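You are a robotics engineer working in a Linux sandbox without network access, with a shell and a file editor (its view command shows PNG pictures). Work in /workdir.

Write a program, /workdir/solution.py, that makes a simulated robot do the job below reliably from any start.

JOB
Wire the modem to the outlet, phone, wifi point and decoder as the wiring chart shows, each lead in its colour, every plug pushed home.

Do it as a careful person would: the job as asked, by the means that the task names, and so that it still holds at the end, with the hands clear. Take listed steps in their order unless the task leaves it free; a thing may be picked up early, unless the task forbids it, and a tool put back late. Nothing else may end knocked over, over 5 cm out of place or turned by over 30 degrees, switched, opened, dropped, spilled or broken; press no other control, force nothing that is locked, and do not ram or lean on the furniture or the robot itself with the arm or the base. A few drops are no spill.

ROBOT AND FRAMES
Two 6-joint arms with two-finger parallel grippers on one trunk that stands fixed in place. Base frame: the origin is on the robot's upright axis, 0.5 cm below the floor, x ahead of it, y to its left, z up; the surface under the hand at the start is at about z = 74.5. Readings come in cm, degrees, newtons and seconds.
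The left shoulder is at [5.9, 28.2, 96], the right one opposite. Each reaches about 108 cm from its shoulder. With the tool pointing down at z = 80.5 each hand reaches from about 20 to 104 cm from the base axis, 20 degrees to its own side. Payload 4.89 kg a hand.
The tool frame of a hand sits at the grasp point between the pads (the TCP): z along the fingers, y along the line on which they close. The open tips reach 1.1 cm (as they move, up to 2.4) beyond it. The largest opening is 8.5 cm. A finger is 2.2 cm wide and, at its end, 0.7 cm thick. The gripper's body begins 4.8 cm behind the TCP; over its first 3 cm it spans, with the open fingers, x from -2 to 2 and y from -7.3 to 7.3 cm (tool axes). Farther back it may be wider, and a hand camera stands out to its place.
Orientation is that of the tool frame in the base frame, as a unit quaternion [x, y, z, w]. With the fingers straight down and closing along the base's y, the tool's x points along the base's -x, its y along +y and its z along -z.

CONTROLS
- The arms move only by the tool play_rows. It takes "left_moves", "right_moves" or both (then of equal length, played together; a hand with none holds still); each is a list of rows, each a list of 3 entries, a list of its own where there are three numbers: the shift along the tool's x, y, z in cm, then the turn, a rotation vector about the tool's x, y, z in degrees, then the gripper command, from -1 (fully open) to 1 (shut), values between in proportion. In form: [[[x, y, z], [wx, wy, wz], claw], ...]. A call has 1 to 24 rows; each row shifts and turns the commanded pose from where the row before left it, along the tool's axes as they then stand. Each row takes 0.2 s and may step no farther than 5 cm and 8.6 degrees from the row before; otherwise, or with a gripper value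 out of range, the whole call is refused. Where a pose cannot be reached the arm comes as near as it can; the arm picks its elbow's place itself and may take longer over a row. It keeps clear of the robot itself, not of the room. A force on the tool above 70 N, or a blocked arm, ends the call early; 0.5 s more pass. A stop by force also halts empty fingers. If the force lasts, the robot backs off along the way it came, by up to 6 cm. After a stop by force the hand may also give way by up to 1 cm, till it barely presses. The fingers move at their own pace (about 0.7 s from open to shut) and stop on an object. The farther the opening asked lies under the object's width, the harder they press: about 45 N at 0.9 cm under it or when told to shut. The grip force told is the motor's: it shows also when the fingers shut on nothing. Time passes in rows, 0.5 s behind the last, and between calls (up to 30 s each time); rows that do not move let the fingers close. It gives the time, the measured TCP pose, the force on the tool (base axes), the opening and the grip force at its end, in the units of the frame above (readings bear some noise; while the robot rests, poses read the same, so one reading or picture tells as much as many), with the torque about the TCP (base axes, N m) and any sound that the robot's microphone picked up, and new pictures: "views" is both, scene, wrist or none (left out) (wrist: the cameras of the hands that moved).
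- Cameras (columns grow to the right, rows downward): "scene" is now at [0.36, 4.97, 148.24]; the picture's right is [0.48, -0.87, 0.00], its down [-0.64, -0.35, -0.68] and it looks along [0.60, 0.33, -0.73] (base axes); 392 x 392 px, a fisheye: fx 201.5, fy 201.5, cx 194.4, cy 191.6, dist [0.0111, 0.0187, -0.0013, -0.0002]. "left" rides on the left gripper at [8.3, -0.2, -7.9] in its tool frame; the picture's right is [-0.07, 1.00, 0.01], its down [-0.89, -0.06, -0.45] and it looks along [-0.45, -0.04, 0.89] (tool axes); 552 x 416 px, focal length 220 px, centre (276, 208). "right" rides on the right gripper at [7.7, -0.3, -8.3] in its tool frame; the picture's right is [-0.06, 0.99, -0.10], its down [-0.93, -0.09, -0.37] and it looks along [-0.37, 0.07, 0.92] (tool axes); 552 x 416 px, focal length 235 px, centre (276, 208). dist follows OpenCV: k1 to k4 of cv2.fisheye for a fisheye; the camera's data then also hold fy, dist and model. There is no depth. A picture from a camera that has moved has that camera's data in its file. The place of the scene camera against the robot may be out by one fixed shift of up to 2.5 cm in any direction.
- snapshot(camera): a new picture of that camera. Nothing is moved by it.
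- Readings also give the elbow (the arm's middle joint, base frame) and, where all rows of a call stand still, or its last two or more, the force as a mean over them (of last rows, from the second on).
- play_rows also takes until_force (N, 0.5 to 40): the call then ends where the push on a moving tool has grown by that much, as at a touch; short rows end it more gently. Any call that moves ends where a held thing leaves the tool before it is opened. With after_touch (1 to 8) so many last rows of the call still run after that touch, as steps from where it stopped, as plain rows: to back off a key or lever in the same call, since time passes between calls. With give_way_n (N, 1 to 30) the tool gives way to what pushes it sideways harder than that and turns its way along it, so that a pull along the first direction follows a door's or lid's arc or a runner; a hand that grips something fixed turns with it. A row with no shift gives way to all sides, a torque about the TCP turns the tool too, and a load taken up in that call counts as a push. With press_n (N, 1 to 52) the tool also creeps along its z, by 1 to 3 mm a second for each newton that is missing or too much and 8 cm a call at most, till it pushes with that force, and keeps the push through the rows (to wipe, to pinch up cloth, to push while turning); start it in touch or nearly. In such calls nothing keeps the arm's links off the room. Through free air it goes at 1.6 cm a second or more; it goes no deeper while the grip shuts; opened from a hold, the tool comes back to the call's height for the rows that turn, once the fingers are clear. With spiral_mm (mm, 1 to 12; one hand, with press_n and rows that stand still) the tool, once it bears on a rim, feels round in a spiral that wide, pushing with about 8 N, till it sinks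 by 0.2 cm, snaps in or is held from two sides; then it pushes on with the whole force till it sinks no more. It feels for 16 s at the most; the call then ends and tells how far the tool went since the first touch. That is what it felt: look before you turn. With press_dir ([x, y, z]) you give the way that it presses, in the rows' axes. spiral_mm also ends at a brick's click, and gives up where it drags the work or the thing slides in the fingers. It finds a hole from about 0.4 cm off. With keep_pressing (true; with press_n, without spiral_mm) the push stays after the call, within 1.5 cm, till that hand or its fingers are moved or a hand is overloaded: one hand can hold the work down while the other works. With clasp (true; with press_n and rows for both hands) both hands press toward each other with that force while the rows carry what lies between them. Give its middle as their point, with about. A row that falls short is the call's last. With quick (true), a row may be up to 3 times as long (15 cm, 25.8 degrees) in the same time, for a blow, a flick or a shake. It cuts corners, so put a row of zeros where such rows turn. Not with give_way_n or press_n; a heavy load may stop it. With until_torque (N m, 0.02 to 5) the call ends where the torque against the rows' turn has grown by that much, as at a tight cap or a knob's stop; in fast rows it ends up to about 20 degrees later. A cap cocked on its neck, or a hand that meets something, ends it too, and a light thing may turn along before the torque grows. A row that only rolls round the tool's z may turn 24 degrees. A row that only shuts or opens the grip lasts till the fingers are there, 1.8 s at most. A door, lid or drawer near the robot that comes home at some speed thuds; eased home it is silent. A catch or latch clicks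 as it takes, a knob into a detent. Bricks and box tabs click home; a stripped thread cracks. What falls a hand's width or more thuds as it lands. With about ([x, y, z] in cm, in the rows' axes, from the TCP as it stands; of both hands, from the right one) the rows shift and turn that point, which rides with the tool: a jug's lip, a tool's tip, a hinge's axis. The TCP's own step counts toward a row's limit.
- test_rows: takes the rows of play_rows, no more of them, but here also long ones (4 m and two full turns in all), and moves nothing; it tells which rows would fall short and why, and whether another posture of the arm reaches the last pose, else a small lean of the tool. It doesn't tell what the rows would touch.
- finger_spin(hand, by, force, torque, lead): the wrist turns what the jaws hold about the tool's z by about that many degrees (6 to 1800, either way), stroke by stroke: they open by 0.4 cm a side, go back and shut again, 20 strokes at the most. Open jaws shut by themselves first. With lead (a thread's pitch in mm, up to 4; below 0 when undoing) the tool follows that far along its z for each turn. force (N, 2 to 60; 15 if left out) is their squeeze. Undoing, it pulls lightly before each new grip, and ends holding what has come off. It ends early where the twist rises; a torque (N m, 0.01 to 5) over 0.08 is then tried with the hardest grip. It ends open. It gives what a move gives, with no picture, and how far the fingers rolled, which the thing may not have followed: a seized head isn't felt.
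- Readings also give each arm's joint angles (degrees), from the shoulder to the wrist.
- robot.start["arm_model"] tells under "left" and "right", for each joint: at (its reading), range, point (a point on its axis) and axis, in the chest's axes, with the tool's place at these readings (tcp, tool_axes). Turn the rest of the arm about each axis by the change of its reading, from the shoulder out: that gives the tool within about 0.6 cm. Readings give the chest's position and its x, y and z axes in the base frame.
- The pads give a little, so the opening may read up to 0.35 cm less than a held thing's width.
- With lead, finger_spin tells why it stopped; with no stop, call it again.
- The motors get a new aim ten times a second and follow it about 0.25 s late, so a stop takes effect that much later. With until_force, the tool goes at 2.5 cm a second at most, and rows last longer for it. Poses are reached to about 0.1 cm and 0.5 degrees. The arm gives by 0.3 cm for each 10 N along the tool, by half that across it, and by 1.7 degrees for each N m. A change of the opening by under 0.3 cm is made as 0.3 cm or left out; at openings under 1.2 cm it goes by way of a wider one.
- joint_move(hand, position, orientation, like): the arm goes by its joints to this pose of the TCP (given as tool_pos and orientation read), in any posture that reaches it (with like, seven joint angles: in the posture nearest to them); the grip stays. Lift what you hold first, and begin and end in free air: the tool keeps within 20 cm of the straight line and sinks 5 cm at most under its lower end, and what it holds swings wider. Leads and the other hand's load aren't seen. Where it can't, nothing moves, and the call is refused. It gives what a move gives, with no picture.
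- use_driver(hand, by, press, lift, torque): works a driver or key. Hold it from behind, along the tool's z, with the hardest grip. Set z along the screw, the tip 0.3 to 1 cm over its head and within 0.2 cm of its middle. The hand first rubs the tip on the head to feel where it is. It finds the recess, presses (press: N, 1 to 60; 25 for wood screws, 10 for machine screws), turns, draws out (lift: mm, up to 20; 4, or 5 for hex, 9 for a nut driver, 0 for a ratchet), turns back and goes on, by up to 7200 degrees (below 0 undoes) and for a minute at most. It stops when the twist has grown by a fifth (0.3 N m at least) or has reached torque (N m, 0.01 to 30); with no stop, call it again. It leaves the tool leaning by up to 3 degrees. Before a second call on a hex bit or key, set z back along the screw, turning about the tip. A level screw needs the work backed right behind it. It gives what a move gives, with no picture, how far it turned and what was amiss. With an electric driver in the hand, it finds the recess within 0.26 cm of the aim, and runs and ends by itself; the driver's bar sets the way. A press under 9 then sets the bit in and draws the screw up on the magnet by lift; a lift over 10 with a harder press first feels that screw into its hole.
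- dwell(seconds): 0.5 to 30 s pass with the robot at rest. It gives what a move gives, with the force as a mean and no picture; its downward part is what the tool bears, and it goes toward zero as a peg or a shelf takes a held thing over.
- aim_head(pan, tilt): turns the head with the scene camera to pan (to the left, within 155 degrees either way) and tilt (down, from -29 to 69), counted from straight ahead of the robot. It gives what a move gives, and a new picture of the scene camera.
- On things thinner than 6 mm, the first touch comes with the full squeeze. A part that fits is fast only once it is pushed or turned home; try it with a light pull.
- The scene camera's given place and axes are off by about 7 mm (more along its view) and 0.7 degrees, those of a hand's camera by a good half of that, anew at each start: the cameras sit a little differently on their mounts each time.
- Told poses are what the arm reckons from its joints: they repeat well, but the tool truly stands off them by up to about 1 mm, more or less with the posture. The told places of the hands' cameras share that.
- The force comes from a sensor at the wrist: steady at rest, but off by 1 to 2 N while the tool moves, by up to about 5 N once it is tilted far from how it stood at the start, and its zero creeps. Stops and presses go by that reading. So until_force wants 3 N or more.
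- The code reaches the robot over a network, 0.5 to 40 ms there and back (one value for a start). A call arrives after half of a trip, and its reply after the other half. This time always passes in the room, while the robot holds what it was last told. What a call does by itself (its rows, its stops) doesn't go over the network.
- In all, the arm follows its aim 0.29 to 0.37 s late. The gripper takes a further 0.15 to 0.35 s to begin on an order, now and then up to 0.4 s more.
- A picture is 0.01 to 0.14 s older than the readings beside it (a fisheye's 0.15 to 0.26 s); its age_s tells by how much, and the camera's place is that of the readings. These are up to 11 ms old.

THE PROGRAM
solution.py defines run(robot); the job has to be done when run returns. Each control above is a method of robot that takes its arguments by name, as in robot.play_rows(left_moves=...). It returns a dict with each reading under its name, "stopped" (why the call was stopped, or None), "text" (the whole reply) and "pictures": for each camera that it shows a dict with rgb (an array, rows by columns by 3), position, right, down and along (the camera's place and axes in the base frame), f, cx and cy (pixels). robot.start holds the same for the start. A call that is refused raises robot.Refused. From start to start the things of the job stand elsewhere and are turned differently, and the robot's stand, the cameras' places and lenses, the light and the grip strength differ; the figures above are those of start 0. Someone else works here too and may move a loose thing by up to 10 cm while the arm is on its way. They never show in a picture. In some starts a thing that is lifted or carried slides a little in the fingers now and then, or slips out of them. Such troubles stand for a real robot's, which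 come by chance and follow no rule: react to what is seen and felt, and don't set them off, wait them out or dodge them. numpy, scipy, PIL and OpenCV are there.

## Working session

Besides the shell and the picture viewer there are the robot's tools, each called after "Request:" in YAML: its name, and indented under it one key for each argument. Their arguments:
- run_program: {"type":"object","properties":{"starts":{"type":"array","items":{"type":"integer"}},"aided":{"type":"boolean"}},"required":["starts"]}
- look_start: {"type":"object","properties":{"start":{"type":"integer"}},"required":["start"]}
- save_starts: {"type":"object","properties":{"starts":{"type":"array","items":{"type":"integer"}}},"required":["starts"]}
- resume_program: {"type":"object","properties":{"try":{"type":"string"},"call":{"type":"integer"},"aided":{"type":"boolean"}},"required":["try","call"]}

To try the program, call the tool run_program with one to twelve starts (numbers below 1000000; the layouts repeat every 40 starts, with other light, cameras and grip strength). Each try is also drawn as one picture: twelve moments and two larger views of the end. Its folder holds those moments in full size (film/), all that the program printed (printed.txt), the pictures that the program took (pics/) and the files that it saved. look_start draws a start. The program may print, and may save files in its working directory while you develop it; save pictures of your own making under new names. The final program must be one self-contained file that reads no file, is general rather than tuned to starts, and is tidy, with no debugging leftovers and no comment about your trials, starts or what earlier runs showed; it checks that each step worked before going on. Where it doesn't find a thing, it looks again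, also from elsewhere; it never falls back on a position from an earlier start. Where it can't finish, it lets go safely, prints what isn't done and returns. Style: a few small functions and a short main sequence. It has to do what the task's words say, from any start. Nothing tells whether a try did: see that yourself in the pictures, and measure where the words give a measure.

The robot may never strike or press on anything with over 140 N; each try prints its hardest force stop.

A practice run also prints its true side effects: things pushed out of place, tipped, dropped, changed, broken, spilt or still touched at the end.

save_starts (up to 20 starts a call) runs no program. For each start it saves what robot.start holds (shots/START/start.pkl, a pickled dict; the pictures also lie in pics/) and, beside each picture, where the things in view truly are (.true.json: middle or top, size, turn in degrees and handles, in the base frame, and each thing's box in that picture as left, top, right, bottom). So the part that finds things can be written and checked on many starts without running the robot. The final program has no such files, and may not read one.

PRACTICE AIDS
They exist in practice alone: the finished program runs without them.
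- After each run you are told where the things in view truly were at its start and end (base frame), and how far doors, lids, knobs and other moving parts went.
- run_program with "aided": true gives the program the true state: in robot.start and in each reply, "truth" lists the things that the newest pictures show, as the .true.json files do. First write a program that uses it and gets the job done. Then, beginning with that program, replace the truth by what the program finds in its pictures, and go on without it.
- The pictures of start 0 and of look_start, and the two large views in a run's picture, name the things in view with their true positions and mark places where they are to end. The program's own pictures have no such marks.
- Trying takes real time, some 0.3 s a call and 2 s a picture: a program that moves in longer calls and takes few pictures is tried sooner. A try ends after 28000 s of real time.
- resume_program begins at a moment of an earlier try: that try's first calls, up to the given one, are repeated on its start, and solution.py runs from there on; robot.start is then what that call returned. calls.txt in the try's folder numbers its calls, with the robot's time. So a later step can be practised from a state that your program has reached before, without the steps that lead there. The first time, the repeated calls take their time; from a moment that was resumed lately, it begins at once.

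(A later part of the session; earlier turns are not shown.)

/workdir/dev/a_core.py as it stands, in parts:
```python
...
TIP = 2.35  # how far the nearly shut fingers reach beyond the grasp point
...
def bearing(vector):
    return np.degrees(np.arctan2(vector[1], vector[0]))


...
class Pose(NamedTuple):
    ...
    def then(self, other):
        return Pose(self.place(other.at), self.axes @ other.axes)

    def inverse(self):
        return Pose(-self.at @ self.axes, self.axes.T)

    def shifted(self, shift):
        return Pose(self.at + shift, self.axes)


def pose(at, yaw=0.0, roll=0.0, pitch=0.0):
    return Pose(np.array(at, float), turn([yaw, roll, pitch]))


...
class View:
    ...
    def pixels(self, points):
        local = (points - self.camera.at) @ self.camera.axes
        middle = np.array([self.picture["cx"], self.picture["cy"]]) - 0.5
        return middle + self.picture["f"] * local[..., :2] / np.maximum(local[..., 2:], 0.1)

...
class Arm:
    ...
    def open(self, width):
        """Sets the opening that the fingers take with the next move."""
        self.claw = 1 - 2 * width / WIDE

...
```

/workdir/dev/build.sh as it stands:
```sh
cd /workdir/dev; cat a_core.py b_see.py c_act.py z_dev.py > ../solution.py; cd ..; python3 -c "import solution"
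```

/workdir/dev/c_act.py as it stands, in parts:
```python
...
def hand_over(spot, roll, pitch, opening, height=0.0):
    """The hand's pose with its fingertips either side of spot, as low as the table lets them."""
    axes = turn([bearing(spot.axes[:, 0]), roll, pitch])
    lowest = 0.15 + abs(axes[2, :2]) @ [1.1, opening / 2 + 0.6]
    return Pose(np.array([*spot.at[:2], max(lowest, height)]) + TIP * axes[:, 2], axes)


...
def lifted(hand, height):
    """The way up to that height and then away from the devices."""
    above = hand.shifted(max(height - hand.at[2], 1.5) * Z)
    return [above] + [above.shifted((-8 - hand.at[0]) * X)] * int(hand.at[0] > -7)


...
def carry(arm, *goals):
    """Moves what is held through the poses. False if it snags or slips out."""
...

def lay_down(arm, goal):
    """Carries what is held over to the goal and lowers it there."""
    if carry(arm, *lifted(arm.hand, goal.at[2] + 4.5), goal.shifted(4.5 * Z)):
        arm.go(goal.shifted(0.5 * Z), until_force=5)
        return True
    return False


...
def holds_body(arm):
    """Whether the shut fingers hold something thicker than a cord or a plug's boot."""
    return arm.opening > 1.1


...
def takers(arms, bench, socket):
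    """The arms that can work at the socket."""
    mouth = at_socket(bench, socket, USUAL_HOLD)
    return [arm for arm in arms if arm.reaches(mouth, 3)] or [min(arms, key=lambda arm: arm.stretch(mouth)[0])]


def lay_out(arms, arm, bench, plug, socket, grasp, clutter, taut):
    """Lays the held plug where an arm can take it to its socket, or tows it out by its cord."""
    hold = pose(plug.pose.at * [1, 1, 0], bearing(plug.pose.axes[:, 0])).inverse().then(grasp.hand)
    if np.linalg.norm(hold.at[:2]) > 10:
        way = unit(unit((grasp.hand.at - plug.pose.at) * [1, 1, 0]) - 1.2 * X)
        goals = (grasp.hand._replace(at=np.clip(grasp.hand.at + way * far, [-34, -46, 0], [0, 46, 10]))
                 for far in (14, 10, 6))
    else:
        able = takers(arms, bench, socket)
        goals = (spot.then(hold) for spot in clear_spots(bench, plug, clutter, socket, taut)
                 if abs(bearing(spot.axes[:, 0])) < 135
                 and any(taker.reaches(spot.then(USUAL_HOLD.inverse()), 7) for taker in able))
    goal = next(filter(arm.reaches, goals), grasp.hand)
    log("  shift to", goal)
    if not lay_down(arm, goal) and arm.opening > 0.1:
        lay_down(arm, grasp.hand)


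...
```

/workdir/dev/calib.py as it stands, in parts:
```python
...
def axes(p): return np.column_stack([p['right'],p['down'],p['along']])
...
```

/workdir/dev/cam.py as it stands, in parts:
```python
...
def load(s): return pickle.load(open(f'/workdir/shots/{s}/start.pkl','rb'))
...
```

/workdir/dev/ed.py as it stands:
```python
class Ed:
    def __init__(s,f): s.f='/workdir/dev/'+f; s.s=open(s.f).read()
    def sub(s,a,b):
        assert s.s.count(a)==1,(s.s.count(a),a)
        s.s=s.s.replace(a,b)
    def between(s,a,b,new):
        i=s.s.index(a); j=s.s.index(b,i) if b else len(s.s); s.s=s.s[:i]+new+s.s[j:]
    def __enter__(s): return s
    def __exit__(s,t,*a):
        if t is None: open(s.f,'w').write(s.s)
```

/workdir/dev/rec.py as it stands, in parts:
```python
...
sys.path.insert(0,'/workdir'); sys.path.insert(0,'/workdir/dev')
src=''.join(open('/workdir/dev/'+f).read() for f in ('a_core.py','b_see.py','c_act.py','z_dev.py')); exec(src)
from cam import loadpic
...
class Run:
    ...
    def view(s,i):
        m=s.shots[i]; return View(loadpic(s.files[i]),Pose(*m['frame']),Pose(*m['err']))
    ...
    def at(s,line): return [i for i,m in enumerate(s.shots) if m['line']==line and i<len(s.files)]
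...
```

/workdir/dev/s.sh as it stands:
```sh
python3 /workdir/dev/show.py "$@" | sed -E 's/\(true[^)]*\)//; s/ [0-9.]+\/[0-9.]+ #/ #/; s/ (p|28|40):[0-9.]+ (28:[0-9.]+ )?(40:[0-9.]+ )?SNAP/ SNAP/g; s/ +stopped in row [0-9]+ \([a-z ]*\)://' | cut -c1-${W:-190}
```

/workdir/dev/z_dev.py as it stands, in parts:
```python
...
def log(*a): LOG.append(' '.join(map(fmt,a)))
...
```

Request:
run_program:
  starts: [122,123,124,125,126,127,128,129,130,131,132,133]
  aided: true

```text
start 122: the program ran to its end; ended at 696 s after 327 calls; force stops 0; side effects: none; picture: runs/026_start122/film.png
truly, at the start (base frame, cm): grey lead middle [66.9, -28.3, 74.4]; grey plug middle [62.8, -13.4, 74.8], turned 0.0 degrees; grey plug middle [73.3, -14.4, 74.8], turned 4.0 degrees; green lead middle [61.8, 25.5, 74.5]; green plug middle [60.8, 10.3, 74.8], turned -172.0 degrees; green plug middle [65.6, 11.7, 74.8], turned -180.0 degrees; blue lead middle [46.7, -14.7, 74.4]; blue plug middle [54.1, -1.8, 74.8], turned -42.0 degrees; blue plug middle [57.4, -4.8, 74.8], turned -40.0 degrees; yellow lead middle [66.9, 14.9, 74.4]; yellow plug middle [60.6, 1.3, 74.8], turned 169.0 degrees; yellow plug middle [73.0, 0.4, 74.8], turned -149.0 degrees
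truly, at the end (base frame, cm): grey lead middle [67.4, 16.2, 75.9]; grey plug middle [80.8, 29.9, 77.7], turned -93.0 degrees; grey plug middle [78.9, 0.8, 77.7], turned -94.0 degrees; green lead middle [65.5, 7.6, 75.9]; green plug middle [79.9, 16.0, 77.6], turned 86.0 degrees; green plug middle [78.6, -3.4, 77.6], turned 86.0 degrees; blue lead middle [66.1, -24.1, 75.5]; blue plug middle [78.3, -7.5, 77.7], turned -93.0 degrees; blue plug middle [76.0, -41.9, 77.7], turned -94.0 degrees; yellow lead middle [70.0, -14.2, 76.2]; yellow plug middle [77.0, -26.9, 77.7], turned -95.0 degrees
All eight plugs are home.
truly - tries 10

start 123: the program ran to its end; ended at 867 s after 362 calls; force stops 0; side effects: none; picture: runs/026_start123/film.png
truly, at the start (base frame, cm): grey lead middle [66.8, -18.7, 74.2]; grey plug middle [63.3, -5.4, 74.5], turned 13.0 degrees; grey plug middle [66.9, -3.6, 74.5], turned 21.0 degrees; green lead middle [48.8, 22.6, 74.2]; green plug middle [54.1, 8.0, 74.5], turned -150.0 degrees; green plug middle [60.6, 14.2, 74.5], turned -143.0 degrees; blue lead middle [50.5, -14.2, 74.2]; blue plug middle [49.8, 1.0, 74.5], turned -7.0 degrees; blue plug middle [59.6, -1.9, 74.5], turned -28.0 degrees; yellow lead middle [63.6, 15.6, 74.6]; yellow plug middle [58.2, 2.4, 74.7], turned 173.0 degrees; yellow plug middle [63.5, 0.9, 74.5], turned -168.0 degrees
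truly, at the end (base frame, cm): grey lead middle [62.8, 17.8, 75.5]; grey plug middle [75.8, 31.4, 77.2], turned -91.0 degrees; grey plug middle [74.4, 2.0, 77.2], turned -95.0 degrees; green lead middle [67.0, 0.4, 75.4]; green plug middle [75.2, 17.5, 77.2], turned -91.0 degrees; blue lead middle [70.0, -21.9, 75.7]; blue plug middle [72.0, -40.4, 77.2], turned -93.0 degrees; yellow lead middle [59.6, -15.6, 75.4]; yellow plug middle [72.9, -25.4, 77.3], turned -93.0 degrees
All eight plugs are home.
truly wifi point tries 12

start 124: the program ran to its end; ended at 954 s after 410 calls; force stops 0; side effects: none; picture: runs/026_start124/film.png
truly, at the start (base frame, cm): grey lead middle [70.6, -10.1, 75.2]; grey plug middle [62.5, 1.3, 75.5], turned 28.0 degrees; grey plug middle [69.0, 3.4, 75.5], turned 85.0 degrees; green lead middle [51.7, 37.8, 75.1]; green plug middle [50.4, 24.0, 75.5], turned -166.0 degrees; green plug middle [58.3, 23.4, 75.5], turned -158.0 degrees; blue lead middle [63.3, -1.9, 75.1]; blue plug middle [61.1, 12.5, 75.5], turned 3.0 degrees; blue plug middle [64.8, 12.3, 75.5], turned 20.0 degrees; yellow lead middle [66.2, 40.8, 75.1]; yellow plug middle [58.8, 29.1, 75.5], turned 141.0 degrees; yellow plug middle [65.7, 25.2, 75.5], turned 161.0 degrees
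truly, at the end (base frame, cm): grey lead middle [61.1, 35.6, 76.6]; grey plug middle [69.6, 50.5, 78.2], turned -85.0 degrees; grey plug middle [72.4, 21.3, 78.3], turned -86.0 degrees; green lead middle [60.4, 27.6, 76.5]; green plug middle [71.0, 36.6, 78.3], turned -84.0 degrees; green plug middle [72.8, 17.2, 78.3], turned -85.0 degrees; blue lead middle [63.7, -4.7, 76.3]; blue plug middle [73.2, 13.2, 78.2], turned -84.0 degrees; blue plug middle [76.3, -21.1, 78.2], turned -85.0 degrees; yellow lead middle [63.8, 3.5, 76.8]; yellow plug middle [73.5, 9.2, 78.3], turned -85.0 degrees
All eight plugs are home.
truly - tries 13

start 125: the program ran to its end; ended at 755 s after 329 calls; force stops 0; side effects: none; picture: runs/026_start125/film.png
truly, at the start (base frame, cm): grey lead middle [62.2, -33.3, 73.8]; grey plug middle [64.1, -19.6, 73.9], turned -18.0 degrees; grey plug middle [72.7, -22.0, 74.0], turned -68.0 degrees; green lead middle [48.8, 7.0, 73.5]; green plug middle [47.8, -6.1, 73.8], turned -157.0 degrees; green plug middle [51.1, -8.2, 73.8], turned -174.0 degrees; blue lead middle [58.7, -39.5, 73.5]; blue plug middle [56.5, -23.4, 73.8], turned 4.0 degrees; blue plug middle [69.0, -28.4, 73.9], turned -29.0 degrees; yellow lead middle [67.3, -2.1, 73.7]; yellow plug middle [61.9, -16.9, 73.9], turned 151.0 degrees; yellow plug middle [60.9, -11.2, 73.8], turned 120.0 degrees
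truly, at the end (base frame, cm): grey lead middle [65.4, 2.0, 75.1]; grey plug middle [80.0, 15.5, 76.6], turned -98.0 degrees; green lead middle [63.0, -5.8, 74.8]; green plug middle [77.9, 1.6, 76.6], turned -98.0 degrees; blue lead middle [64.4, -37.8, 74.8]; blue plug middle [74.3, -21.6, 76.6], turned 83.0 degrees; blue plug middle [69.0, -55.6, 76.6], turned 80.0 degrees; yellow lead middle [60.3, -31.6, 75.4]; yellow plug middle [71.4, -40.8, 76.6], turned -99.0 degrees; yellow plug middle [73.8, -25.5, 76.6], turned -99.0 degrees
All eight plugs are home.
truly - tries 10

start 126: the program ran to its end; ended at 1120 s after 476 calls; force stops 0; side effects: none; picture: runs/026_start126/film.png
truly, at the start (base frame, cm): grey lead middle [76.1, -33.7, 73.8]; grey plug middle [75.3, -19.5, 74.2], turned 7.0 degrees; grey plug middle [78.0, -19.1, 74.2], turned -3.0 degrees; green lead middle [58.7, 12.2, 73.8]; green plug middle [55.8, -3.0, 74.2], turned 175.0 degrees; green plug middle [62.4, -1.5, 74.2], turned -179.0 degrees; blue lead middle [70.2, -14.1, 73.8]; blue plug middle [69.5, -1.0, 74.2], turned 26.0 degrees; blue plug middle [79.8, -2.9, 74.2], turned 3.0 degrees; yellow lead middle [62.4, 28.5, 73.9]; yellow plug middle [60.6, 13.6, 74.2], turned -173.0 degrees; yellow plug middle [68.7, 14.9, 74.2], turned -175.0 degrees
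truly, at the end (base frame, cm): grey lead middle [65.7, 19.6, 75.2]; grey plug middle [77.2, 35.6, 76.9], turned -85.0 degrees; grey plug middle [79.0, 6.2, 76.9], turned -88.0 degrees; green lead middle [65.1, 11.5, 75.0]; green plug middle [79.3, 2.2, 76.9], turned -87.0 degrees; green plug middle [78.1, 21.7, 76.9], turned -87.0 degrees; blue lead middle [70.3, -18.7, 75.1]; blue plug middle [79.5, -1.7, 76.9], turned -86.0 degrees; blue plug middle [81.3, -36.2, 76.9], turned -87.0 degrees; yellow lead middle [66.2, -14.1, 75.1]; yellow plug middle [80.6, -21.2, 76.9], turned -87.0 degrees; yellow plug middle [79.7, -5.7, 76.9], turned -87.0 degrees
All eight plugs are home.
truly wifi point tries 17

start 127: the program ran to its end; ended at 908 s after 409 calls; force stops 0; side effects: none; picture: runs/026_start127/film.png
truly, at the start (base frame, cm): grey lead middle [62.3, -46.0, 74.3]; grey plug middle [60.4, -32.3, 74.6], turned 25.0 degrees; grey plug middle [66.6, -31.6, 74.6], turned -6.0 degrees; green lead middle [62.3, 1.7, 74.3]; green plug middle [52.6, -9.1, 74.6], turned 153.0 degrees; green plug middle [57.3, -12.3, 74.6], turned 145.0 degrees; blue lead middle [52.5, -33.7, 74.3]; blue plug middle [56.5, -19.3, 74.6], turned -11.0 degrees; blue plug middle [63.7, -23.8, 74.6], turned -39.0 degrees; yellow lead middle [73.8, -3.1, 74.3]; yellow plug middle [64.3, -13.0, 74.6], turned 146.0 degrees; yellow plug middle [67.9, -17.5, 74.6], turned 150.0 degrees
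truly, at the end (base frame, cm): grey lead middle [71.3, 0.0, 75.5]; grey plug middle [86.6, 10.7, 77.4], turned -104.0 degrees; grey plug middle [79.4, -17.8, 77.4], turned -105.0 degrees; green lead middle [67.5, -8.9, 75.6]; green plug middle [78.4, -21.7, 77.4], turned -105.0 degrees; blue lead middle [62.2, -39.5, 75.5]; blue plug middle [77.4, -25.6, 77.4], turned -104.0 degrees; blue plug middle [68.7, -59.0, 77.4], turned -105.0 degrees; yellow lead middle [61.9, -33.7, 75.8]; yellow plug middle [76.4, -29.5, 77.4], turned -104.0 degrees; yellow plug middle [72.5, -44.5, 77.4], turned -104.0 degrees
All eight plugs are home.
truly wifi point tries 13

start 128: the program ran to its end; ended at 833 s after 374 calls; force stops 0; side effects: none; picture: runs/026_start128/film.png
truly, at the start (base frame, cm): grey lead middle [72.4, -29.2, 76.7]; grey plug middle [68.8, -15.4, 73.9], turned -1.0 degrees; grey plug middle [72.4, -18.1, 73.9], turned 17.0 degrees; green lead middle [56.6, 5.7, 73.5]; green plug middle [45.2, -5.5, 73.9], turned 141.0 degrees; green plug middle [56.4, -9.1, 73.9], turned 154.0 degrees; blue lead middle [59.4, -43.2, 73.5]; blue plug middle [56.7, -28.6, 73.9], turned 7.0 degrees; blue plug middle [59.8, -28.9, 73.9], turned 1.0 degrees; yellow lead middle [64.3, 21.5, 73.5]; yellow plug middle [68.3, 8.4, 73.9], turned -149.0 degrees; yellow plug middle [70.8, 7.6, 73.9], turned -159.0 degrees
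truly, at the end (base frame, cm): grey lead middle [65.1, 12.5, 77.3]; grey plug middle [74.5, -3.2, 76.8], turned -96.0 degrees; grey plug middle [76.9, 25.9, 76.8], turned -93.0 degrees; green lead middle [61.3, 3.1, 74.9]; green plug middle [74.2, -7.4, 76.8], turned -95.0 degrees; green plug middle [75.8, 12.0, 76.8], turned -95.0 degrees; blue lead middle [61.1, -27.8, 74.9]; blue plug middle [71.0, -45.8, 76.8], turned -95.0 degrees; yellow lead middle [58.9, -21.7, 74.9]; yellow plug middle [72.2, -30.9, 76.7], turned -95.0 degrees
All eight plugs are home.
truly - tries 12

start 129: the program ran to its end; ended at 804 s after 362 calls; force stops 0; side effects: none; picture: runs/026_start129/film.png
truly, at the start (base frame, cm): grey lead middle [69.3, -20.0, 74.2]; grey plug middle [64.5, -6.1, 74.6], turned 29.0 degrees; grey plug middle [67.6, -5.9, 74.6], turned 11.0 degrees; green lead middle [48.7, 27.8, 74.4]; green plug middle [56.5, 19.6, 74.6], turned -105.0 degrees; green plug middle [58.0, 15.5, 74.7], turned -127.0 degrees; blue lead middle [61.6, -29.1, 74.2]; blue plug middle [51.4, -19.3, 74.6], turned 27.0 degrees; blue plug middle [57.1, -14.2, 74.6], turned 28.0 degrees; yellow lead middle [71.1, 13.6, 74.2]; yellow plug middle [71.1, -0.9, 74.6], turned -171.0 degrees; yellow plug middle [72.8, -0.5, 74.6], turned -164.0 degrees
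truly, at the end (base frame, cm): grey lead middle [68.8, 17.8, 75.5]; grey plug middle [82.1, 32.2, 77.3], turned -93.0 degrees; grey plug middle [79.4, 2.8, 77.3], turned -96.0 degrees; green lead middle [68.4, 10.3, 75.8]; green plug middle [80.9, 18.3, 77.3], turned -95.0 degrees; green plug middle [79.0, -1.1, 77.3], turned -96.0 degrees; blue lead middle [65.8, -21.1, 75.5]; blue plug middle [78.6, -5.0, 77.3], turned -95.0 degrees; blue plug middle [75.1, -39.3, 77.3], turned -96.0 degrees; yellow lead middle [63.7, -14.4, 75.5]; yellow plug middle [76.7, -24.4, 77.3], turned -96.0 degrees; yellow plug middle [78.2, -8.9, 77.2], turned -95.0 degrees
All eight plugs are home.
truly wifi point tries 11

start 130: the program ran to its end; ended at 808 s after 360 calls; force stops 0; side effects: none; picture: runs/026_start130/film.png
truly, at the start (base frame, cm): grey lead middle [72.0, -19.1, 74.9]; grey plug middle [68.9, -4.9, 75.3], turned -13.0 degrees; green lead middle [66.1, 24.8, 75.1]; green plug middle [59.6, 11.7, 75.3], turned 163.0 degrees; green plug middle [63.7, 10.3, 75.3], turned 163.0 degrees; blue lead middle [63.5, -28.0, 74.9]; blue plug middle [61.5, -14.2, 75.3], turned 0.0 degrees; blue plug middle [63.3, -13.0, 75.3], turned 4.0 degrees; yellow lead middle [73.2, 30.1, 75.1]; yellow plug middle [73.5, 18.5, 75.5], turned 174.0 degrees; yellow plug middle [76.1, 14.8, 75.3], turned -173.0 degrees
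truly, at the end (base frame, cm): grey lead middle [67.8, 17.4, 76.4]; grey plug middle [76.1, 35.1, 78.1], turned -75.0 degrees; grey plug middle [83.3, 6.7, 78.1], turned -77.0 degrees; green lead middle [68.5, 9.6, 76.1]; green plug middle [84.3, 2.6, 78.1], turned -76.0 degrees; green plug middle [79.6, 21.5, 78.1], turned -76.0 degrees; blue lead middle [78.8, -21.0, 76.3]; blue plug middle [93.6, -34.7, 78.1], turned -77.0 degrees; yellow lead middle [78.7, -15.1, 76.4]; yellow plug middle [90.0, -20.2, 78.1], turned -77.0 degrees
All eight plugs are home.
truly - tries 12

start 131: the program ran to its end; ended at 830 s after 359 calls; force stops 0; side effects: none; picture: runs/026_start131/film.png
truly, at the start (base frame, cm): grey lead middle [72.2, -23.1, 75.3]; grey plug middle [71.6, -8.5, 75.3], turned -7.0 degrees; grey plug middle [76.0, -9.0, 75.3], turned -7.0 degrees; green lead middle [61.8, 12.3, 75.0]; green plug middle [57.1, -0.5, 75.3], turned -170.0 degrees; green plug middle [63.0, -3.0, 75.3], turned -172.0 degrees; blue lead middle [73.7, -42.9, 74.9]; blue plug middle [71.4, -29.5, 75.3], turned -9.0 degrees; blue plug middle [74.7, -27.8, 75.3], turned 0.0 degrees; yellow lead middle [85.5, 28.4, 74.9]; yellow plug middle [79.5, 15.1, 75.3], turned 161.0 degrees; yellow plug middle [84.3, 13.8, 75.3], turned 170.0 degrees
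truly, at the end (base frame, cm): grey lead middle [72.1, 13.3, 76.2]; grey plug middle [86.5, 26.3, 78.0], turned -96.0 degrees; green lead middle [70.3, 5.4, 76.2]; green plug middle [84.8, 12.4, 78.0], turned -97.0 degrees; blue lead middle [68.7, -26.1, 76.2]; blue plug middle [77.0, -45.0, 78.0], turned -99.0 degrees; yellow lead middle [66.7, -21.2, 76.5]; yellow plug middle [79.1, -30.1, 78.0], turned 82.0 degrees
All eight plugs are home.
truly wifi point tries 11

start 132: the program ran to its end; ended at 1931 s after 901 calls; force stops 0; side effects: none; picture: runs/026_start132/film.png
truly, at the start (base frame, cm): grey lead middle [80.7, -9.9, 75.2]; grey plug middle [74.2, 4.1, 75.5], turned 45.0 degrees; grey plug middle [75.3, -1.0, 75.4], turned 74.0 degrees; green lead middle [49.6, 40.4, 75.0]; green plug middle [56.1, 26.5, 75.4], turned -147.0 degrees; green plug middle [57.8, 29.6, 75.4], turned -163.0 degrees; blue lead middle [66.8, -0.3, 75.0]; blue plug middle [57.9, 11.4, 75.4], turned 22.0 degrees; blue plug middle [65.8, 15.2, 75.4], turned 12.0 degrees; yellow lead middle [59.0, 43.9, 75.0]; yellow plug middle [64.2, 28.9, 75.4], turned -137.0 degrees; yellow plug middle [73.4, 38.0, 75.4], turned -130.0 degrees
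truly, at the end (base frame, cm): grey lead middle [71.7, 38.9, 76.7]; grey plug middle [83.0, 25.3, 78.3], turned -84.0 degrees; grey plug middle [79.3, 54.3, 78.3], turned -83.0 degrees; green lead middle [68.7, 29.0, 76.4]; green plug middle [83.6, 21.1, 78.3], turned -83.0 degrees; green plug middle [81.1, 40.4, 78.3], turned -82.0 degrees; blue lead middle [75.1, -1.5, 76.4]; blue plug middle [84.1, 17.0, 78.3], turned -82.0 degrees; blue plug middle [88.6, -17.1, 78.3], turned -83.0 degrees; yellow lead middle [71.6, 3.9, 76.5]; yellow plug middle [84.7, 12.9, 78.3], turned -83.0 degrees
All eight plugs are home.
truly - tries 27

start 133: the program ran to its end; ended at 840 s after 370 calls; force stops 0; side effects: none; picture: runs/026_start133/film.png
truly, at the start (base frame, cm): grey lead middle [62.7, -30.8, 73.5]; grey plug middle [69.2, -17.0, 73.7], turned -36.0 degrees; grey plug middle [73.7, -21.5, 73.7], turned -31.0 degrees; green lead middle [58.5, 26.3, 73.3]; green plug middle [59.1, 11.0, 73.7], turned -165.0 degrees; green plug middle [62.5, 13.3, 73.7], turned 179.0 degrees; blue lead middle [62.1, -17.2, 73.3]; blue plug middle [54.4, -4.7, 73.7], turned 31.0 degrees; blue plug middle [59.1, -3.1, 73.7], turned 20.0 degrees; yellow lead middle [74.1, 2.4, 73.3]; yellow plug middle [63.0, -6.3, 73.7], turned 143.0 degrees; yellow plug middle [67.4, -11.6, 73.7], turned 138.0 degrees
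truly, at the end (base frame, cm): grey lead middle [70.9, 16.7, 75.1]; grey plug middle [78.6, 1.2, 76.4], turned -101.0 degrees; grey plug middle [83.4, 30.2, 76.4], turned -97.0 degrees; green lead middle [68.4, 10.1, 74.6]; green plug middle [81.2, 16.4, 76.4], turned -99.0 degrees; green plug middle [77.9, -2.8, 76.4], turned -100.0 degrees; blue lead middle [63.5, -21.9, 74.6]; blue plug middle [77.2, -6.7, 76.4], turned -99.0 degrees; blue plug middle [71.3, -40.7, 76.4], turned -100.0 degrees; yellow lead middle [66.6, -15.7, 74.7]; yellow plug middle [73.9, -25.9, 76.4], turned -100.0 degrees; yellow plug middle [76.6, -10.6, 76.4], turned -100.0 degrees
All eight plugs are home.
truly - tries 12
```

```bash
cd /workdir/dev; python3 - <<'E'
from rec import *
F=pickle.load(open('/tmp/sock.pkl','rb'))
for f in F:
    m=(.48 if f['k'] in('phone','decoder') else .7)+.15*f['share']-f['hole']
    if not f['true']:
        r=Run(f['name']); aimed=r.log[f['l']].startswith(f"  socket {f['k']} ")
        if m>0 or aimed: print(f['name'],f['k'],'aimed at' if aimed else 'neighbour',round(m,2),[r.view(i).pixels(r.bench.sockets[f['k']]).round() for i in r.at(f['l'])[-2:]])
E
cd ..; W=150 sh dev/s.sh 026_start132 | head -60
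```

```text
016_start12 DSL aimed at -0.25 [array([226., 200.]), array([204.,  96.])]
016_start16 wifi point aimed at -0.27 [array([336., 204.]), array([358.,  82.])]
016_start16 LAN 1 aimed at -0.26 [array([184., 187.]), array([154.,  49.])]
016_start16 LAN 2 neighbour 0.15 [array([174., 141.]), array([138., -27.])]
016_start16 LAN 1 neighbour 0.15 [array([172., 143.]), array([140., -27.])]
016_start16 LAN 1 aimed at -0.26 [array([181., 188.]), array([157.,  51.])]
016_start16 LAN 1 neighbour 0.15 [array([174., 142.]), array([136., -27.])]
016_start16 LAN 1 neighbour 0.14 [array([176., 137.]), array([138., -25.])]
016_start20 outlet aimed at -0.27 [array([216., 192.]), array([204.,  66.])]
017_start16 LAN 2 neighbour 0.11 [array([174., 141.]), array([140., -22.])]
017_start16 LAN 2 neighbour 0.12 [array([175., 140.]), array([141., -23.])]
017_start22 wifi point aimed at -0.24 [array([319., 189.]), array([325.,  72.])]
017_start29 phone aimed at -0.13 [array([225., 176.]), array([211.,  58.])]
017_start29 phone aimed at -0.18 [array([225., 176.]), array([210.,  59.])]
017_start29 phone aimed at -0.24 [array([224., 178.]), array([211.,  59.])]
019_start38 wifi point aimed at -0.2 [array([324., 201.]), array([345.,  91.])]
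019_start39 wifi point aimed at -0.19 [array([216., 188.]), array([194.,  74.])]
019_start6 DSL aimed at -0.21 [array([336., 177.]), array([345.,  41.])]
020_start41 wifi point aimed at -0.17 [array([234., 205.]), array([219., 108.])]
020_start43 LAN 2 aimed at -0.22 [array([207., 178.]), array([184.,  60.])]
020_start46 DSL aimed at -0.21 [array([326., 185.]), array([340.,  57.])]
020_start46 DSL aimed at -0.24 [array([210., 186.]), array([203.,  73.])]
020_start46 PHONE neighbour 0.02 [array([209., 146.]), array([200.,  11.])]
021_start52 DSL aimed at -0.25 [array([216., 188.]), array([187.,  62.])]
021_start52 PHONE neighbour 0.06 [array([206., 143.]), array([170., -10.])]
021_start52 DSL aimed at -0.23 [array([215., 188.]), array([187.,  63.])]
021_start52 PHONE neighbour 0.06 [array([205., 142.]), array([171.,  -9.])]
021_start55 phone aimed at -0.28 [array([208., 205.]), array([187.,  82.])]
021_start57 LAN 2 aimed at -0.26 [array([218., 163.]), array([207.,  26.])]
022_start48 DSL aimed at -0.08 [array([328., 202.]), array([350.,  91.])]
025_start114 DSL aimed at -0.23 [array([224., 204.]), array([199.,  87.])]
025_start120 DSL aimed at -0.17 [array([220., 199.]), array([215.,  81.])]
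0 s1 aside l cord #0 op0.45
1 s4 outlet r 1.02@-12.2,-18.8,0.7/156 body-slide #1 op1.47 shift -11.9,-4.0,2.7/121,0,15
2 s1 DSL l 1.12@-10.4,-0.8,1.1/104,7,-2 body #2 op1.47 SNAP
3 s1 outlet l 1.01@-5.1,9.3,0.7/64 cord #3 op0.45 shift -16.5,28.7,2.6/97,0,5
4 s11 outlet l 0.54@-13.6,29.1,2.6/69,5,-50
5 s0 draw l cord #4 op0.28 shift -18.1,26.3,4.3/-63,0,5
6 s18 outlet l 0.48@-18.2,29.1,2.9/85,-1,-50
7 s0 draw l cord #5 op0.32 shift -21.6,25.7,4.8/-55,0,5
8 s10 outlet l 0.53@-22.4,28.5,2.8/115,-6,-48
9 s0 draw l cord #6 op0.32 shift -12.5,28.7,4.5/-79,0,5
10 s18 outlet l 0.61@-12.0,31.7,2.8/73,1,-50 body-slide #7 op1.47 !slid -1.4 0.3,0.0,-2.5/0,0,-65 0.3,-0.0,-2.9/0,0,-75 shift -18.2,35.1,5.0/107,0,15
11 s18 outlet l 0.42@-10.7,27.2,0.7/56
12 s0 draw l cord #8 op0.32 shift -17.1,27.2,4.8/-67,0,5
13 s20 outlet l 0.37@-16.8,30.2,0.7/78
14 s0 draw l cord #9 op0.35 shift -10.9,26.2,3.1/-78,0,5
15 s20 outlet l 0.60@-7.2,28.2,2.6/59,1,-50 body #10 op1.5 HELD 0.3,-0.0,-2.6/0,0,-65 true 0.2,-0.0,-2.7/0,0,-81 !carry stopped -8.2,35.5,6.8/0,0,65 F
16 s15 outlet l 0.47@-7.1,26.5,2.4/172,-12,48
17 s0 draw l cord #11 op0.38 shift -15.2,27.8,3.9/-83,0,5
18 s20 outlet l 0.54@-14.3,30.1,2.6/83,-6,-47
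19 s0 draw l cord #12 op0.32 shift -18.9,27.0,4.6/-63,0,5
20 s3 phone l 1.11@-26.6,13.2,0.7/-81 body #13 op1.47 SNAP
21 s1 PHONE l 1.18@-27.2,7.4,0.7/-93 body #14 op1.47 SNAP
22 s2 wifi point r 1.12@-19.5,-1.5,0.7/94 body #15 op1.47 SNAP
23 s2 LAN 1 l 1.18@-25.9,-12.1,0.7/88 body #16 op1.47 SNAP
24 s3 LAN 2 l 1.22@-31.4,-17.0,0.7/-79 body #17 op1.47 SNAP
25 s1 decoder r 1.29@-35.9,-19.2,0.7/-114 body #18 op1.47 SNAP sock outlet 0.00@-1.10F
26 s1 outlet l 1.08@-15.7,28.4,1.2/161,6,-4 body #19 op1.4 SQUARE rol0.8 reg1.5 SNAP
```

View /workdir/runs/026_start132/grasps.jpg

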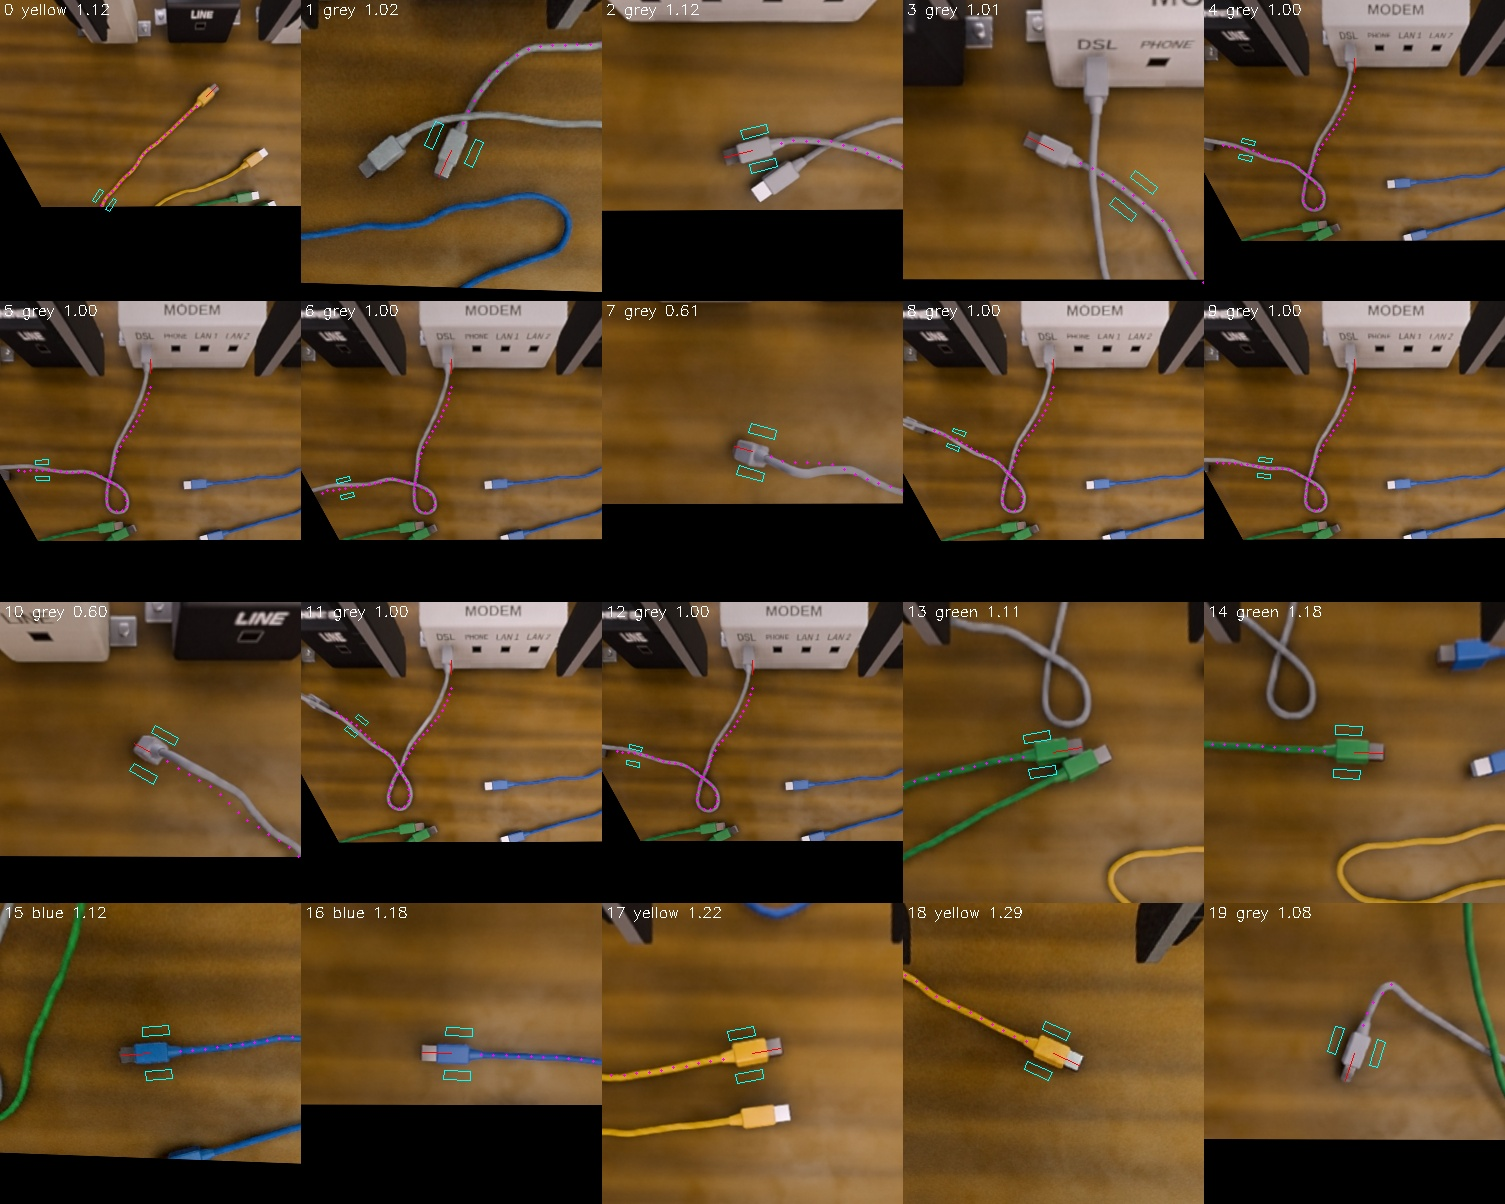

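```bash
cd /workdir/dev; cp a_core.py b_see.py c_act.py old/; python3 - <<'E'
from ed import Ed
with Ed('c_act.py') as e:
    e.sub('''def lay_down(arm, goal):
    """Carries what is held over to the goal and lowers it there."""
    if carry(arm, *lifted(arm.hand, goal.at[2] + 4.5), goal.shifted(4.5 * Z)):''',
'''def lay_down(arm, goal, beyond=0):
    """Carries what is held over to the goal and lowers it there, coming down from beyond it."""
    if carry(arm, *lifted(arm.hand, goal.at[2] + 4.5), goal.shifted(4.5 * Z + beyond)):''')
    e.sub('''    """Lays the held plug where an arm can take it to its socket, or tows it out by its cord."""
    hold = pose(plug.pose.at * [1, 1, 0], bearing(plug.pose.axes[:, 0])).inverse().then(grasp.hand)
    if np.linalg.norm(hold.at[:2]) > 10:
''','''    """Lays the held plug where an arm can take it to its socket, or tows it out by its cord.

    A plug that dangles from its cord is drawn backward as it lands, so that it does not stay on its nose.
    """
    hold = pose(plug.pose.at * [1, 1, 0], bearing(plug.pose.axes[:, 0])).inverse().then(grasp.hand)
    drag = 0
    if np.linalg.norm(hold.at[:2]) > 10:
''')
    e.sub('''        able = takers(arms, bench, socket)
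''','''        if not holds_body(arm):
            drag, hold = 5, hold.shifted(min(TIP + 0.3 - hold.at[2], 0) * Z)
        able = takers(arms, bench, socket)
''')
    e.sub('''    if not lay_down(arm, goal) and arm.opening > 0.1:''','''    if not lay_down(arm, goal, drag * goal.then(hold.inverse()).axes[:, 0]) and arm.opening > 0.1:''')
E
cat resume.py; grep -n "^TRY" ../runs/026_start132/log.txt | sed -n 4,8p
python3 - <<'E'
from rec import *
for p in (5,30,50):
    print(p, hand_over(pose([0,0,0]),0,p,2.0).at)
E
```

```text
"""resume.py RUN TRY 'code': writes a solution.py that restores the bench and runs code; prints the call to resume at"""
import sys,pickle,os,numpy as np
run,k,code=sys.argv[1],int(sys.argv[2]),sys.argv[3]; d='/workdir/runs/'+run
shots,b=pickle.load(open(d+'/shots.pkl','rb')); L=open(d+'/log.txt').read().split('\n')
l=[i for i,x in enumerate(L) if x.startswith('TRY')][k]
n=max(i for i,m in enumerate(shots) if m['line']<=l)
calls=[x.split() for x in open(d+'/calls.txt')]; c=[int(x[0]) for x in calls if x[3]=='snapshot'][n]
fr={m['arm']:[[np.asarray(a).tolist() for a in m[q]] for q in('frame','err')] for m in shots}
model=pickle.load(open('/workdir/shots/0/start.pkl','rb'))['arm_model']
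model={s:{'point':np.asarray(model[s]['point']).tolist()} for s in('left','right')}
os.system('sh /workdir/dev/build.sh')
open('/workdir/solution.py','a').write(f'''
def _run(robot):
    global FORCES
    robot.start.setdefault('arm_model',{model})
    arms=[Arm(robot,"left",1),Arm(robot,"right",-1)]
    for a in arms: a.frame,a.mount_error=[Pose(*map(np.array,p)) for p in {fr}[a.name]]
    bench=Bench({float(b[0])},{{n:np.array(v) for n,v in { {n:v.tolist() for n,v in b[1].items()} }.items()}}); bench.home=set({list(shots[n]['home'])})
    log_end(arms,bench)
    {code}
''')
print('call',c-1)
35:TRY outlet left 253.60
53:TRY outlet left 345.30
55:TRY draw left 0
78:TRY outlet left 464.10
80:TRY draw left 0
5 [-0.2   0.    2.59]
30 [-1.17  0.    2.74]
50 [-1.8  0.   2.5]
```

```bash
cd /workdir/dev; python3 resume.py 026_start132 3 "wire(arms,bench,0)"; python3 resume.py 026_start132 4 "wire(arms,bench,0)"
```

```text
call 111
call 148
```

Request:
resume_program:
  try: "026_start132"
  call: 111
  aided: true

```text
start 132: the program ran to its end; ended at 386 s after 56 calls; force stops 0; side effects: none; picture: runs/027_start132/film.png
truly, at the start (base frame, cm): grey lead middle [80.7, -9.9, 75.2]; grey plug middle [74.2, 4.1, 75.5], turned 45.0 degrees; grey plug middle [75.3, -1.0, 75.4], turned 74.0 degrees; green lead middle [49.6, 40.4, 75.0]; green plug middle [56.1, 26.5, 75.4], turned -147.0 degrees; green plug middle [57.8, 29.6, 75.4], turned -163.0 degrees; blue lead middle [66.8, -0.3, 75.0]; blue plug middle [57.9, 11.4, 75.4], turned 22.0 degrees; blue plug middle [65.8, 15.2, 75.4], turned 12.0 degrees; yellow lead middle [59.0, 43.9, 75.0]; yellow plug middle [64.2, 28.9, 75.4], turned -137.0 degrees; yellow plug middle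 [73.4, 38.0, 75.4], turned -130.0 degrees
truly, at the end (base frame, cm): grey lead middle [73.1, 39.9, 78.0]; grey plug middle [83.1, 25.3, 78.3], turned -84.0 degrees; grey plug middle [79.3, 54.3, 78.3], turned 97.0 degrees; green lead middle [49.6, 40.4, 75.0]; blue lead middle [66.7, -0.3, 75.0]; blue plug middle [57.7, 11.5, 75.4], turned 23.0 degrees; blue plug middle [65.8, 15.2, 75.4], turned 12.0 degrees; yellow lead middle [49.8, 11.7, 75.0]; yellow plug middle [51.2, -3.0, 75.4], turned -165.0 degrees; yellow plug middle [56.1, -1.7, 75.4], turned -162.0 degrees
truly DSL PHONE LAN 1 LAN 2 outlet phone decoder wifi point tries 2
```

Request:
resume_program:
  try: "026_start132"
  call: 148
  aided: true

```text
start 132: the program ran to its end; ended at 2013 s after 738 calls; force stops 0; side effects: none; picture: runs/028_start132/film.png
truly, at the start (base frame, cm): grey lead middle [80.7, -9.9, 75.2]; grey plug middle [74.2, 4.1, 75.5], turned 45.0 degrees; grey plug middle [75.3, -1.0, 75.4], turned 74.0 degrees; green lead middle [49.6, 40.4, 75.0]; green plug middle [56.1, 26.5, 75.4], turned -147.0 degrees; green plug middle [57.8, 29.6, 75.4], turned -163.0 degrees; blue lead middle [66.8, -0.3, 75.0]; blue plug middle [57.9, 11.4, 75.4], turned 22.0 degrees; blue plug middle [65.8, 15.2, 75.4], turned 12.0 degrees; yellow lead middle [59.0, 43.9, 75.0]; yellow plug middle [64.2, 28.9, 75.4], turned -137.0 degrees; yellow plug middle [73.4, 38.0, 75.4], turned -130.0 degrees
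truly, at the end (base frame, cm): grey lead middle [68.8, 35.6, 76.8]; grey plug middle [83.0, 25.3, 78.3], turned -85.0 degrees; grey plug middle [69.5, 51.4, 76.8], turned -10.0 degrees; green lead middle [49.4, 40.2, 75.0]; blue lead middle [66.7, -0.3, 75.0]; blue plug middle [57.7, 11.5, 75.4], turned 23.0 degrees; blue plug middle [65.8, 15.2, 75.4], turned 12.0 degrees; yellow lead middle [49.8, 11.7, 75.0]; yellow plug middle [51.2, -3.0, 75.4], turned -165.0 degrees; yellow plug middle [56.1, -1.7, 75.4], turned -162.0 degrees
truly DSL PHONE LAN 1 LAN 2 outlet phone decoder wifi point tries 19
```

```bash
cd /workdir; W=170 sh dev/s.sh 027_start132; W=190 sh dev/s.sh 028_start132; grep "close" runs/028_start132/log.txt | sed -E 's/.*(\(true[^)]*\)).*/\1/' | cut -c1-60
```

```text
0 s1 outlet l 0.98@-5.1,9.4,0.7/65 cord #0 op0.45 shift -16.5,28.7,2.6/97,0,5
1 s1 outlet l 0.99@-11.0,29.9,1.4/-10,-10,-3 body #1 op1.4 SQUARE rol0.8 reg1.5 HELD 0.6,0.0,-2.3/0,0,-15 true 0.7,-0.0,-2.2/180,0,15 SNAP
0 s14 outlet l 0.55@-13.6,29.1,2.8/72,-2,-45
1 s0 draw l cord #0 op0.32 shift -18.6,27.2,2.6/-63,0,5
2 s11 outlet l 0.57@-19.4,32.0,2.5/99,-4,-42
3 s0 draw l cord #1 op0.32 shift -11.0,28.7,2.6/-82,0,5
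4 s10 outlet l 0.58@-10.1,33.5,2.6/68,4,-44 body #2 op1.47 HELD 0.3,0.0,-2.5/0,0,-59 true 0.5,0.1,-2.8/0,1,-74 p:-0.14 s:0.17 p:0.18 s:0.2 28:0.24 40:0.42 52:1.46 boo1.99 beh1.99 beh1.99 beh
5 s16 outlet l 0.56@-9.1,27.9,1.3/43,-16,43
6 s0 draw l cord #3 op0.32 shift -15.2,27.8,2.6/-71,0,5
7 s16 outlet l 0.64@-15.5,33.0,2.9/88,1,-50 body-slide #4 op1.5 !slid 0.9 0.3,0.0,-2.6/0,0,-65 0.3,-0.0,-3.0/0,0,-74 HELD 0.3,0.0,-2.6/0,0,-65 true 0.3,-0.0,-3.0/-1,-2,-75 !carry stopped -9.
8 s14 outlet l 0.46@-8.8,24.5,2.5/144,-21,48
9 s0 draw l cord #5 op0.32 shift -15.2,27.8,2.6/-75,0,5
10 s20 outlet l 0.63@-15.3,33.2,2.6/74,9,-50 body #6 op1.47 HELD 0.3,-0.0,-2.6/0,0,-65 true 0.4,-0.1,-2.9/0,1,-74 !carry stopped -8.4,35.6,6.8/0,0,65 F[-3  2  0] op1.5 the arm was blocked (f
11 s19 outlet l 0.32@-19.8,-0.2,0.7/91(FALSE)
12 s0 draw l cord #7 op0.32 shift -15.2,26.2,2.6/-70,0,5
13 s21 outlet l 0.52@-12.9,28.2,3.1/69,0,-50
14 s0 draw l cord #8 op0.32 shift -18.6,25.7,2.6/-61,0,5
15 s16 outlet l 0.46@-20.2,31.0,3.0/-55,7,50
16 s0 draw l cord #9 op0.32 shift -11.0,28.7,2.6/-82,0,5
17 s21 outlet l 0.64@-10.6,34.0,2.8/79,-1,-50 body-slide #10 op1.5 !slid 0.9 0.4,-0.0,-2.6/0,0,-65 0.5,-0.1,-3.0/0,0,-74 HELD 0.4,-0.0,-2.6/0,0,-65 true 0.5,0.0,-3.0/-1,-2,-74 !carry stopped
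18 s20 outlet l 0.63@-8.6,26.0,2.6/65,-10,-49 body #11 op1.47 HELD 0.3,-0.0,-2.5/0,0,-64 true 0.4,-0.0,-2.6/0,1,-83 !carry stopped -7.2,35.6,6.5/0,0,64 F[-3  2  0] op1.5 the arm was blocked;
(true -13.48,29.24,2.34/76,0,-66)
(true -19.45,32.15,2.24/99,0,-60)
(true -10.08,33.64,2.24/74,0,-59)
(true -9.16,27.57,2.34/59,-0,-66)
(true -15.39,33.13,2.24/87,0,-59)
(true -8.75,24.59,2.34/53,0,-66)
(true -15.37,33.32,2.24/87,0,-58)
  close left grey:0.32@-19.75,-0.24,0.70/91,0,-0(FALSE) grey
(true -12.79,28.35,2.34/69,0,-70)
(true -20.24,31.54,2.24/99,0,-59)
(true -10.52,34.10,2.24/73,0,-58)
(true -8.73,26.30,2.34/53,0,-66)
```

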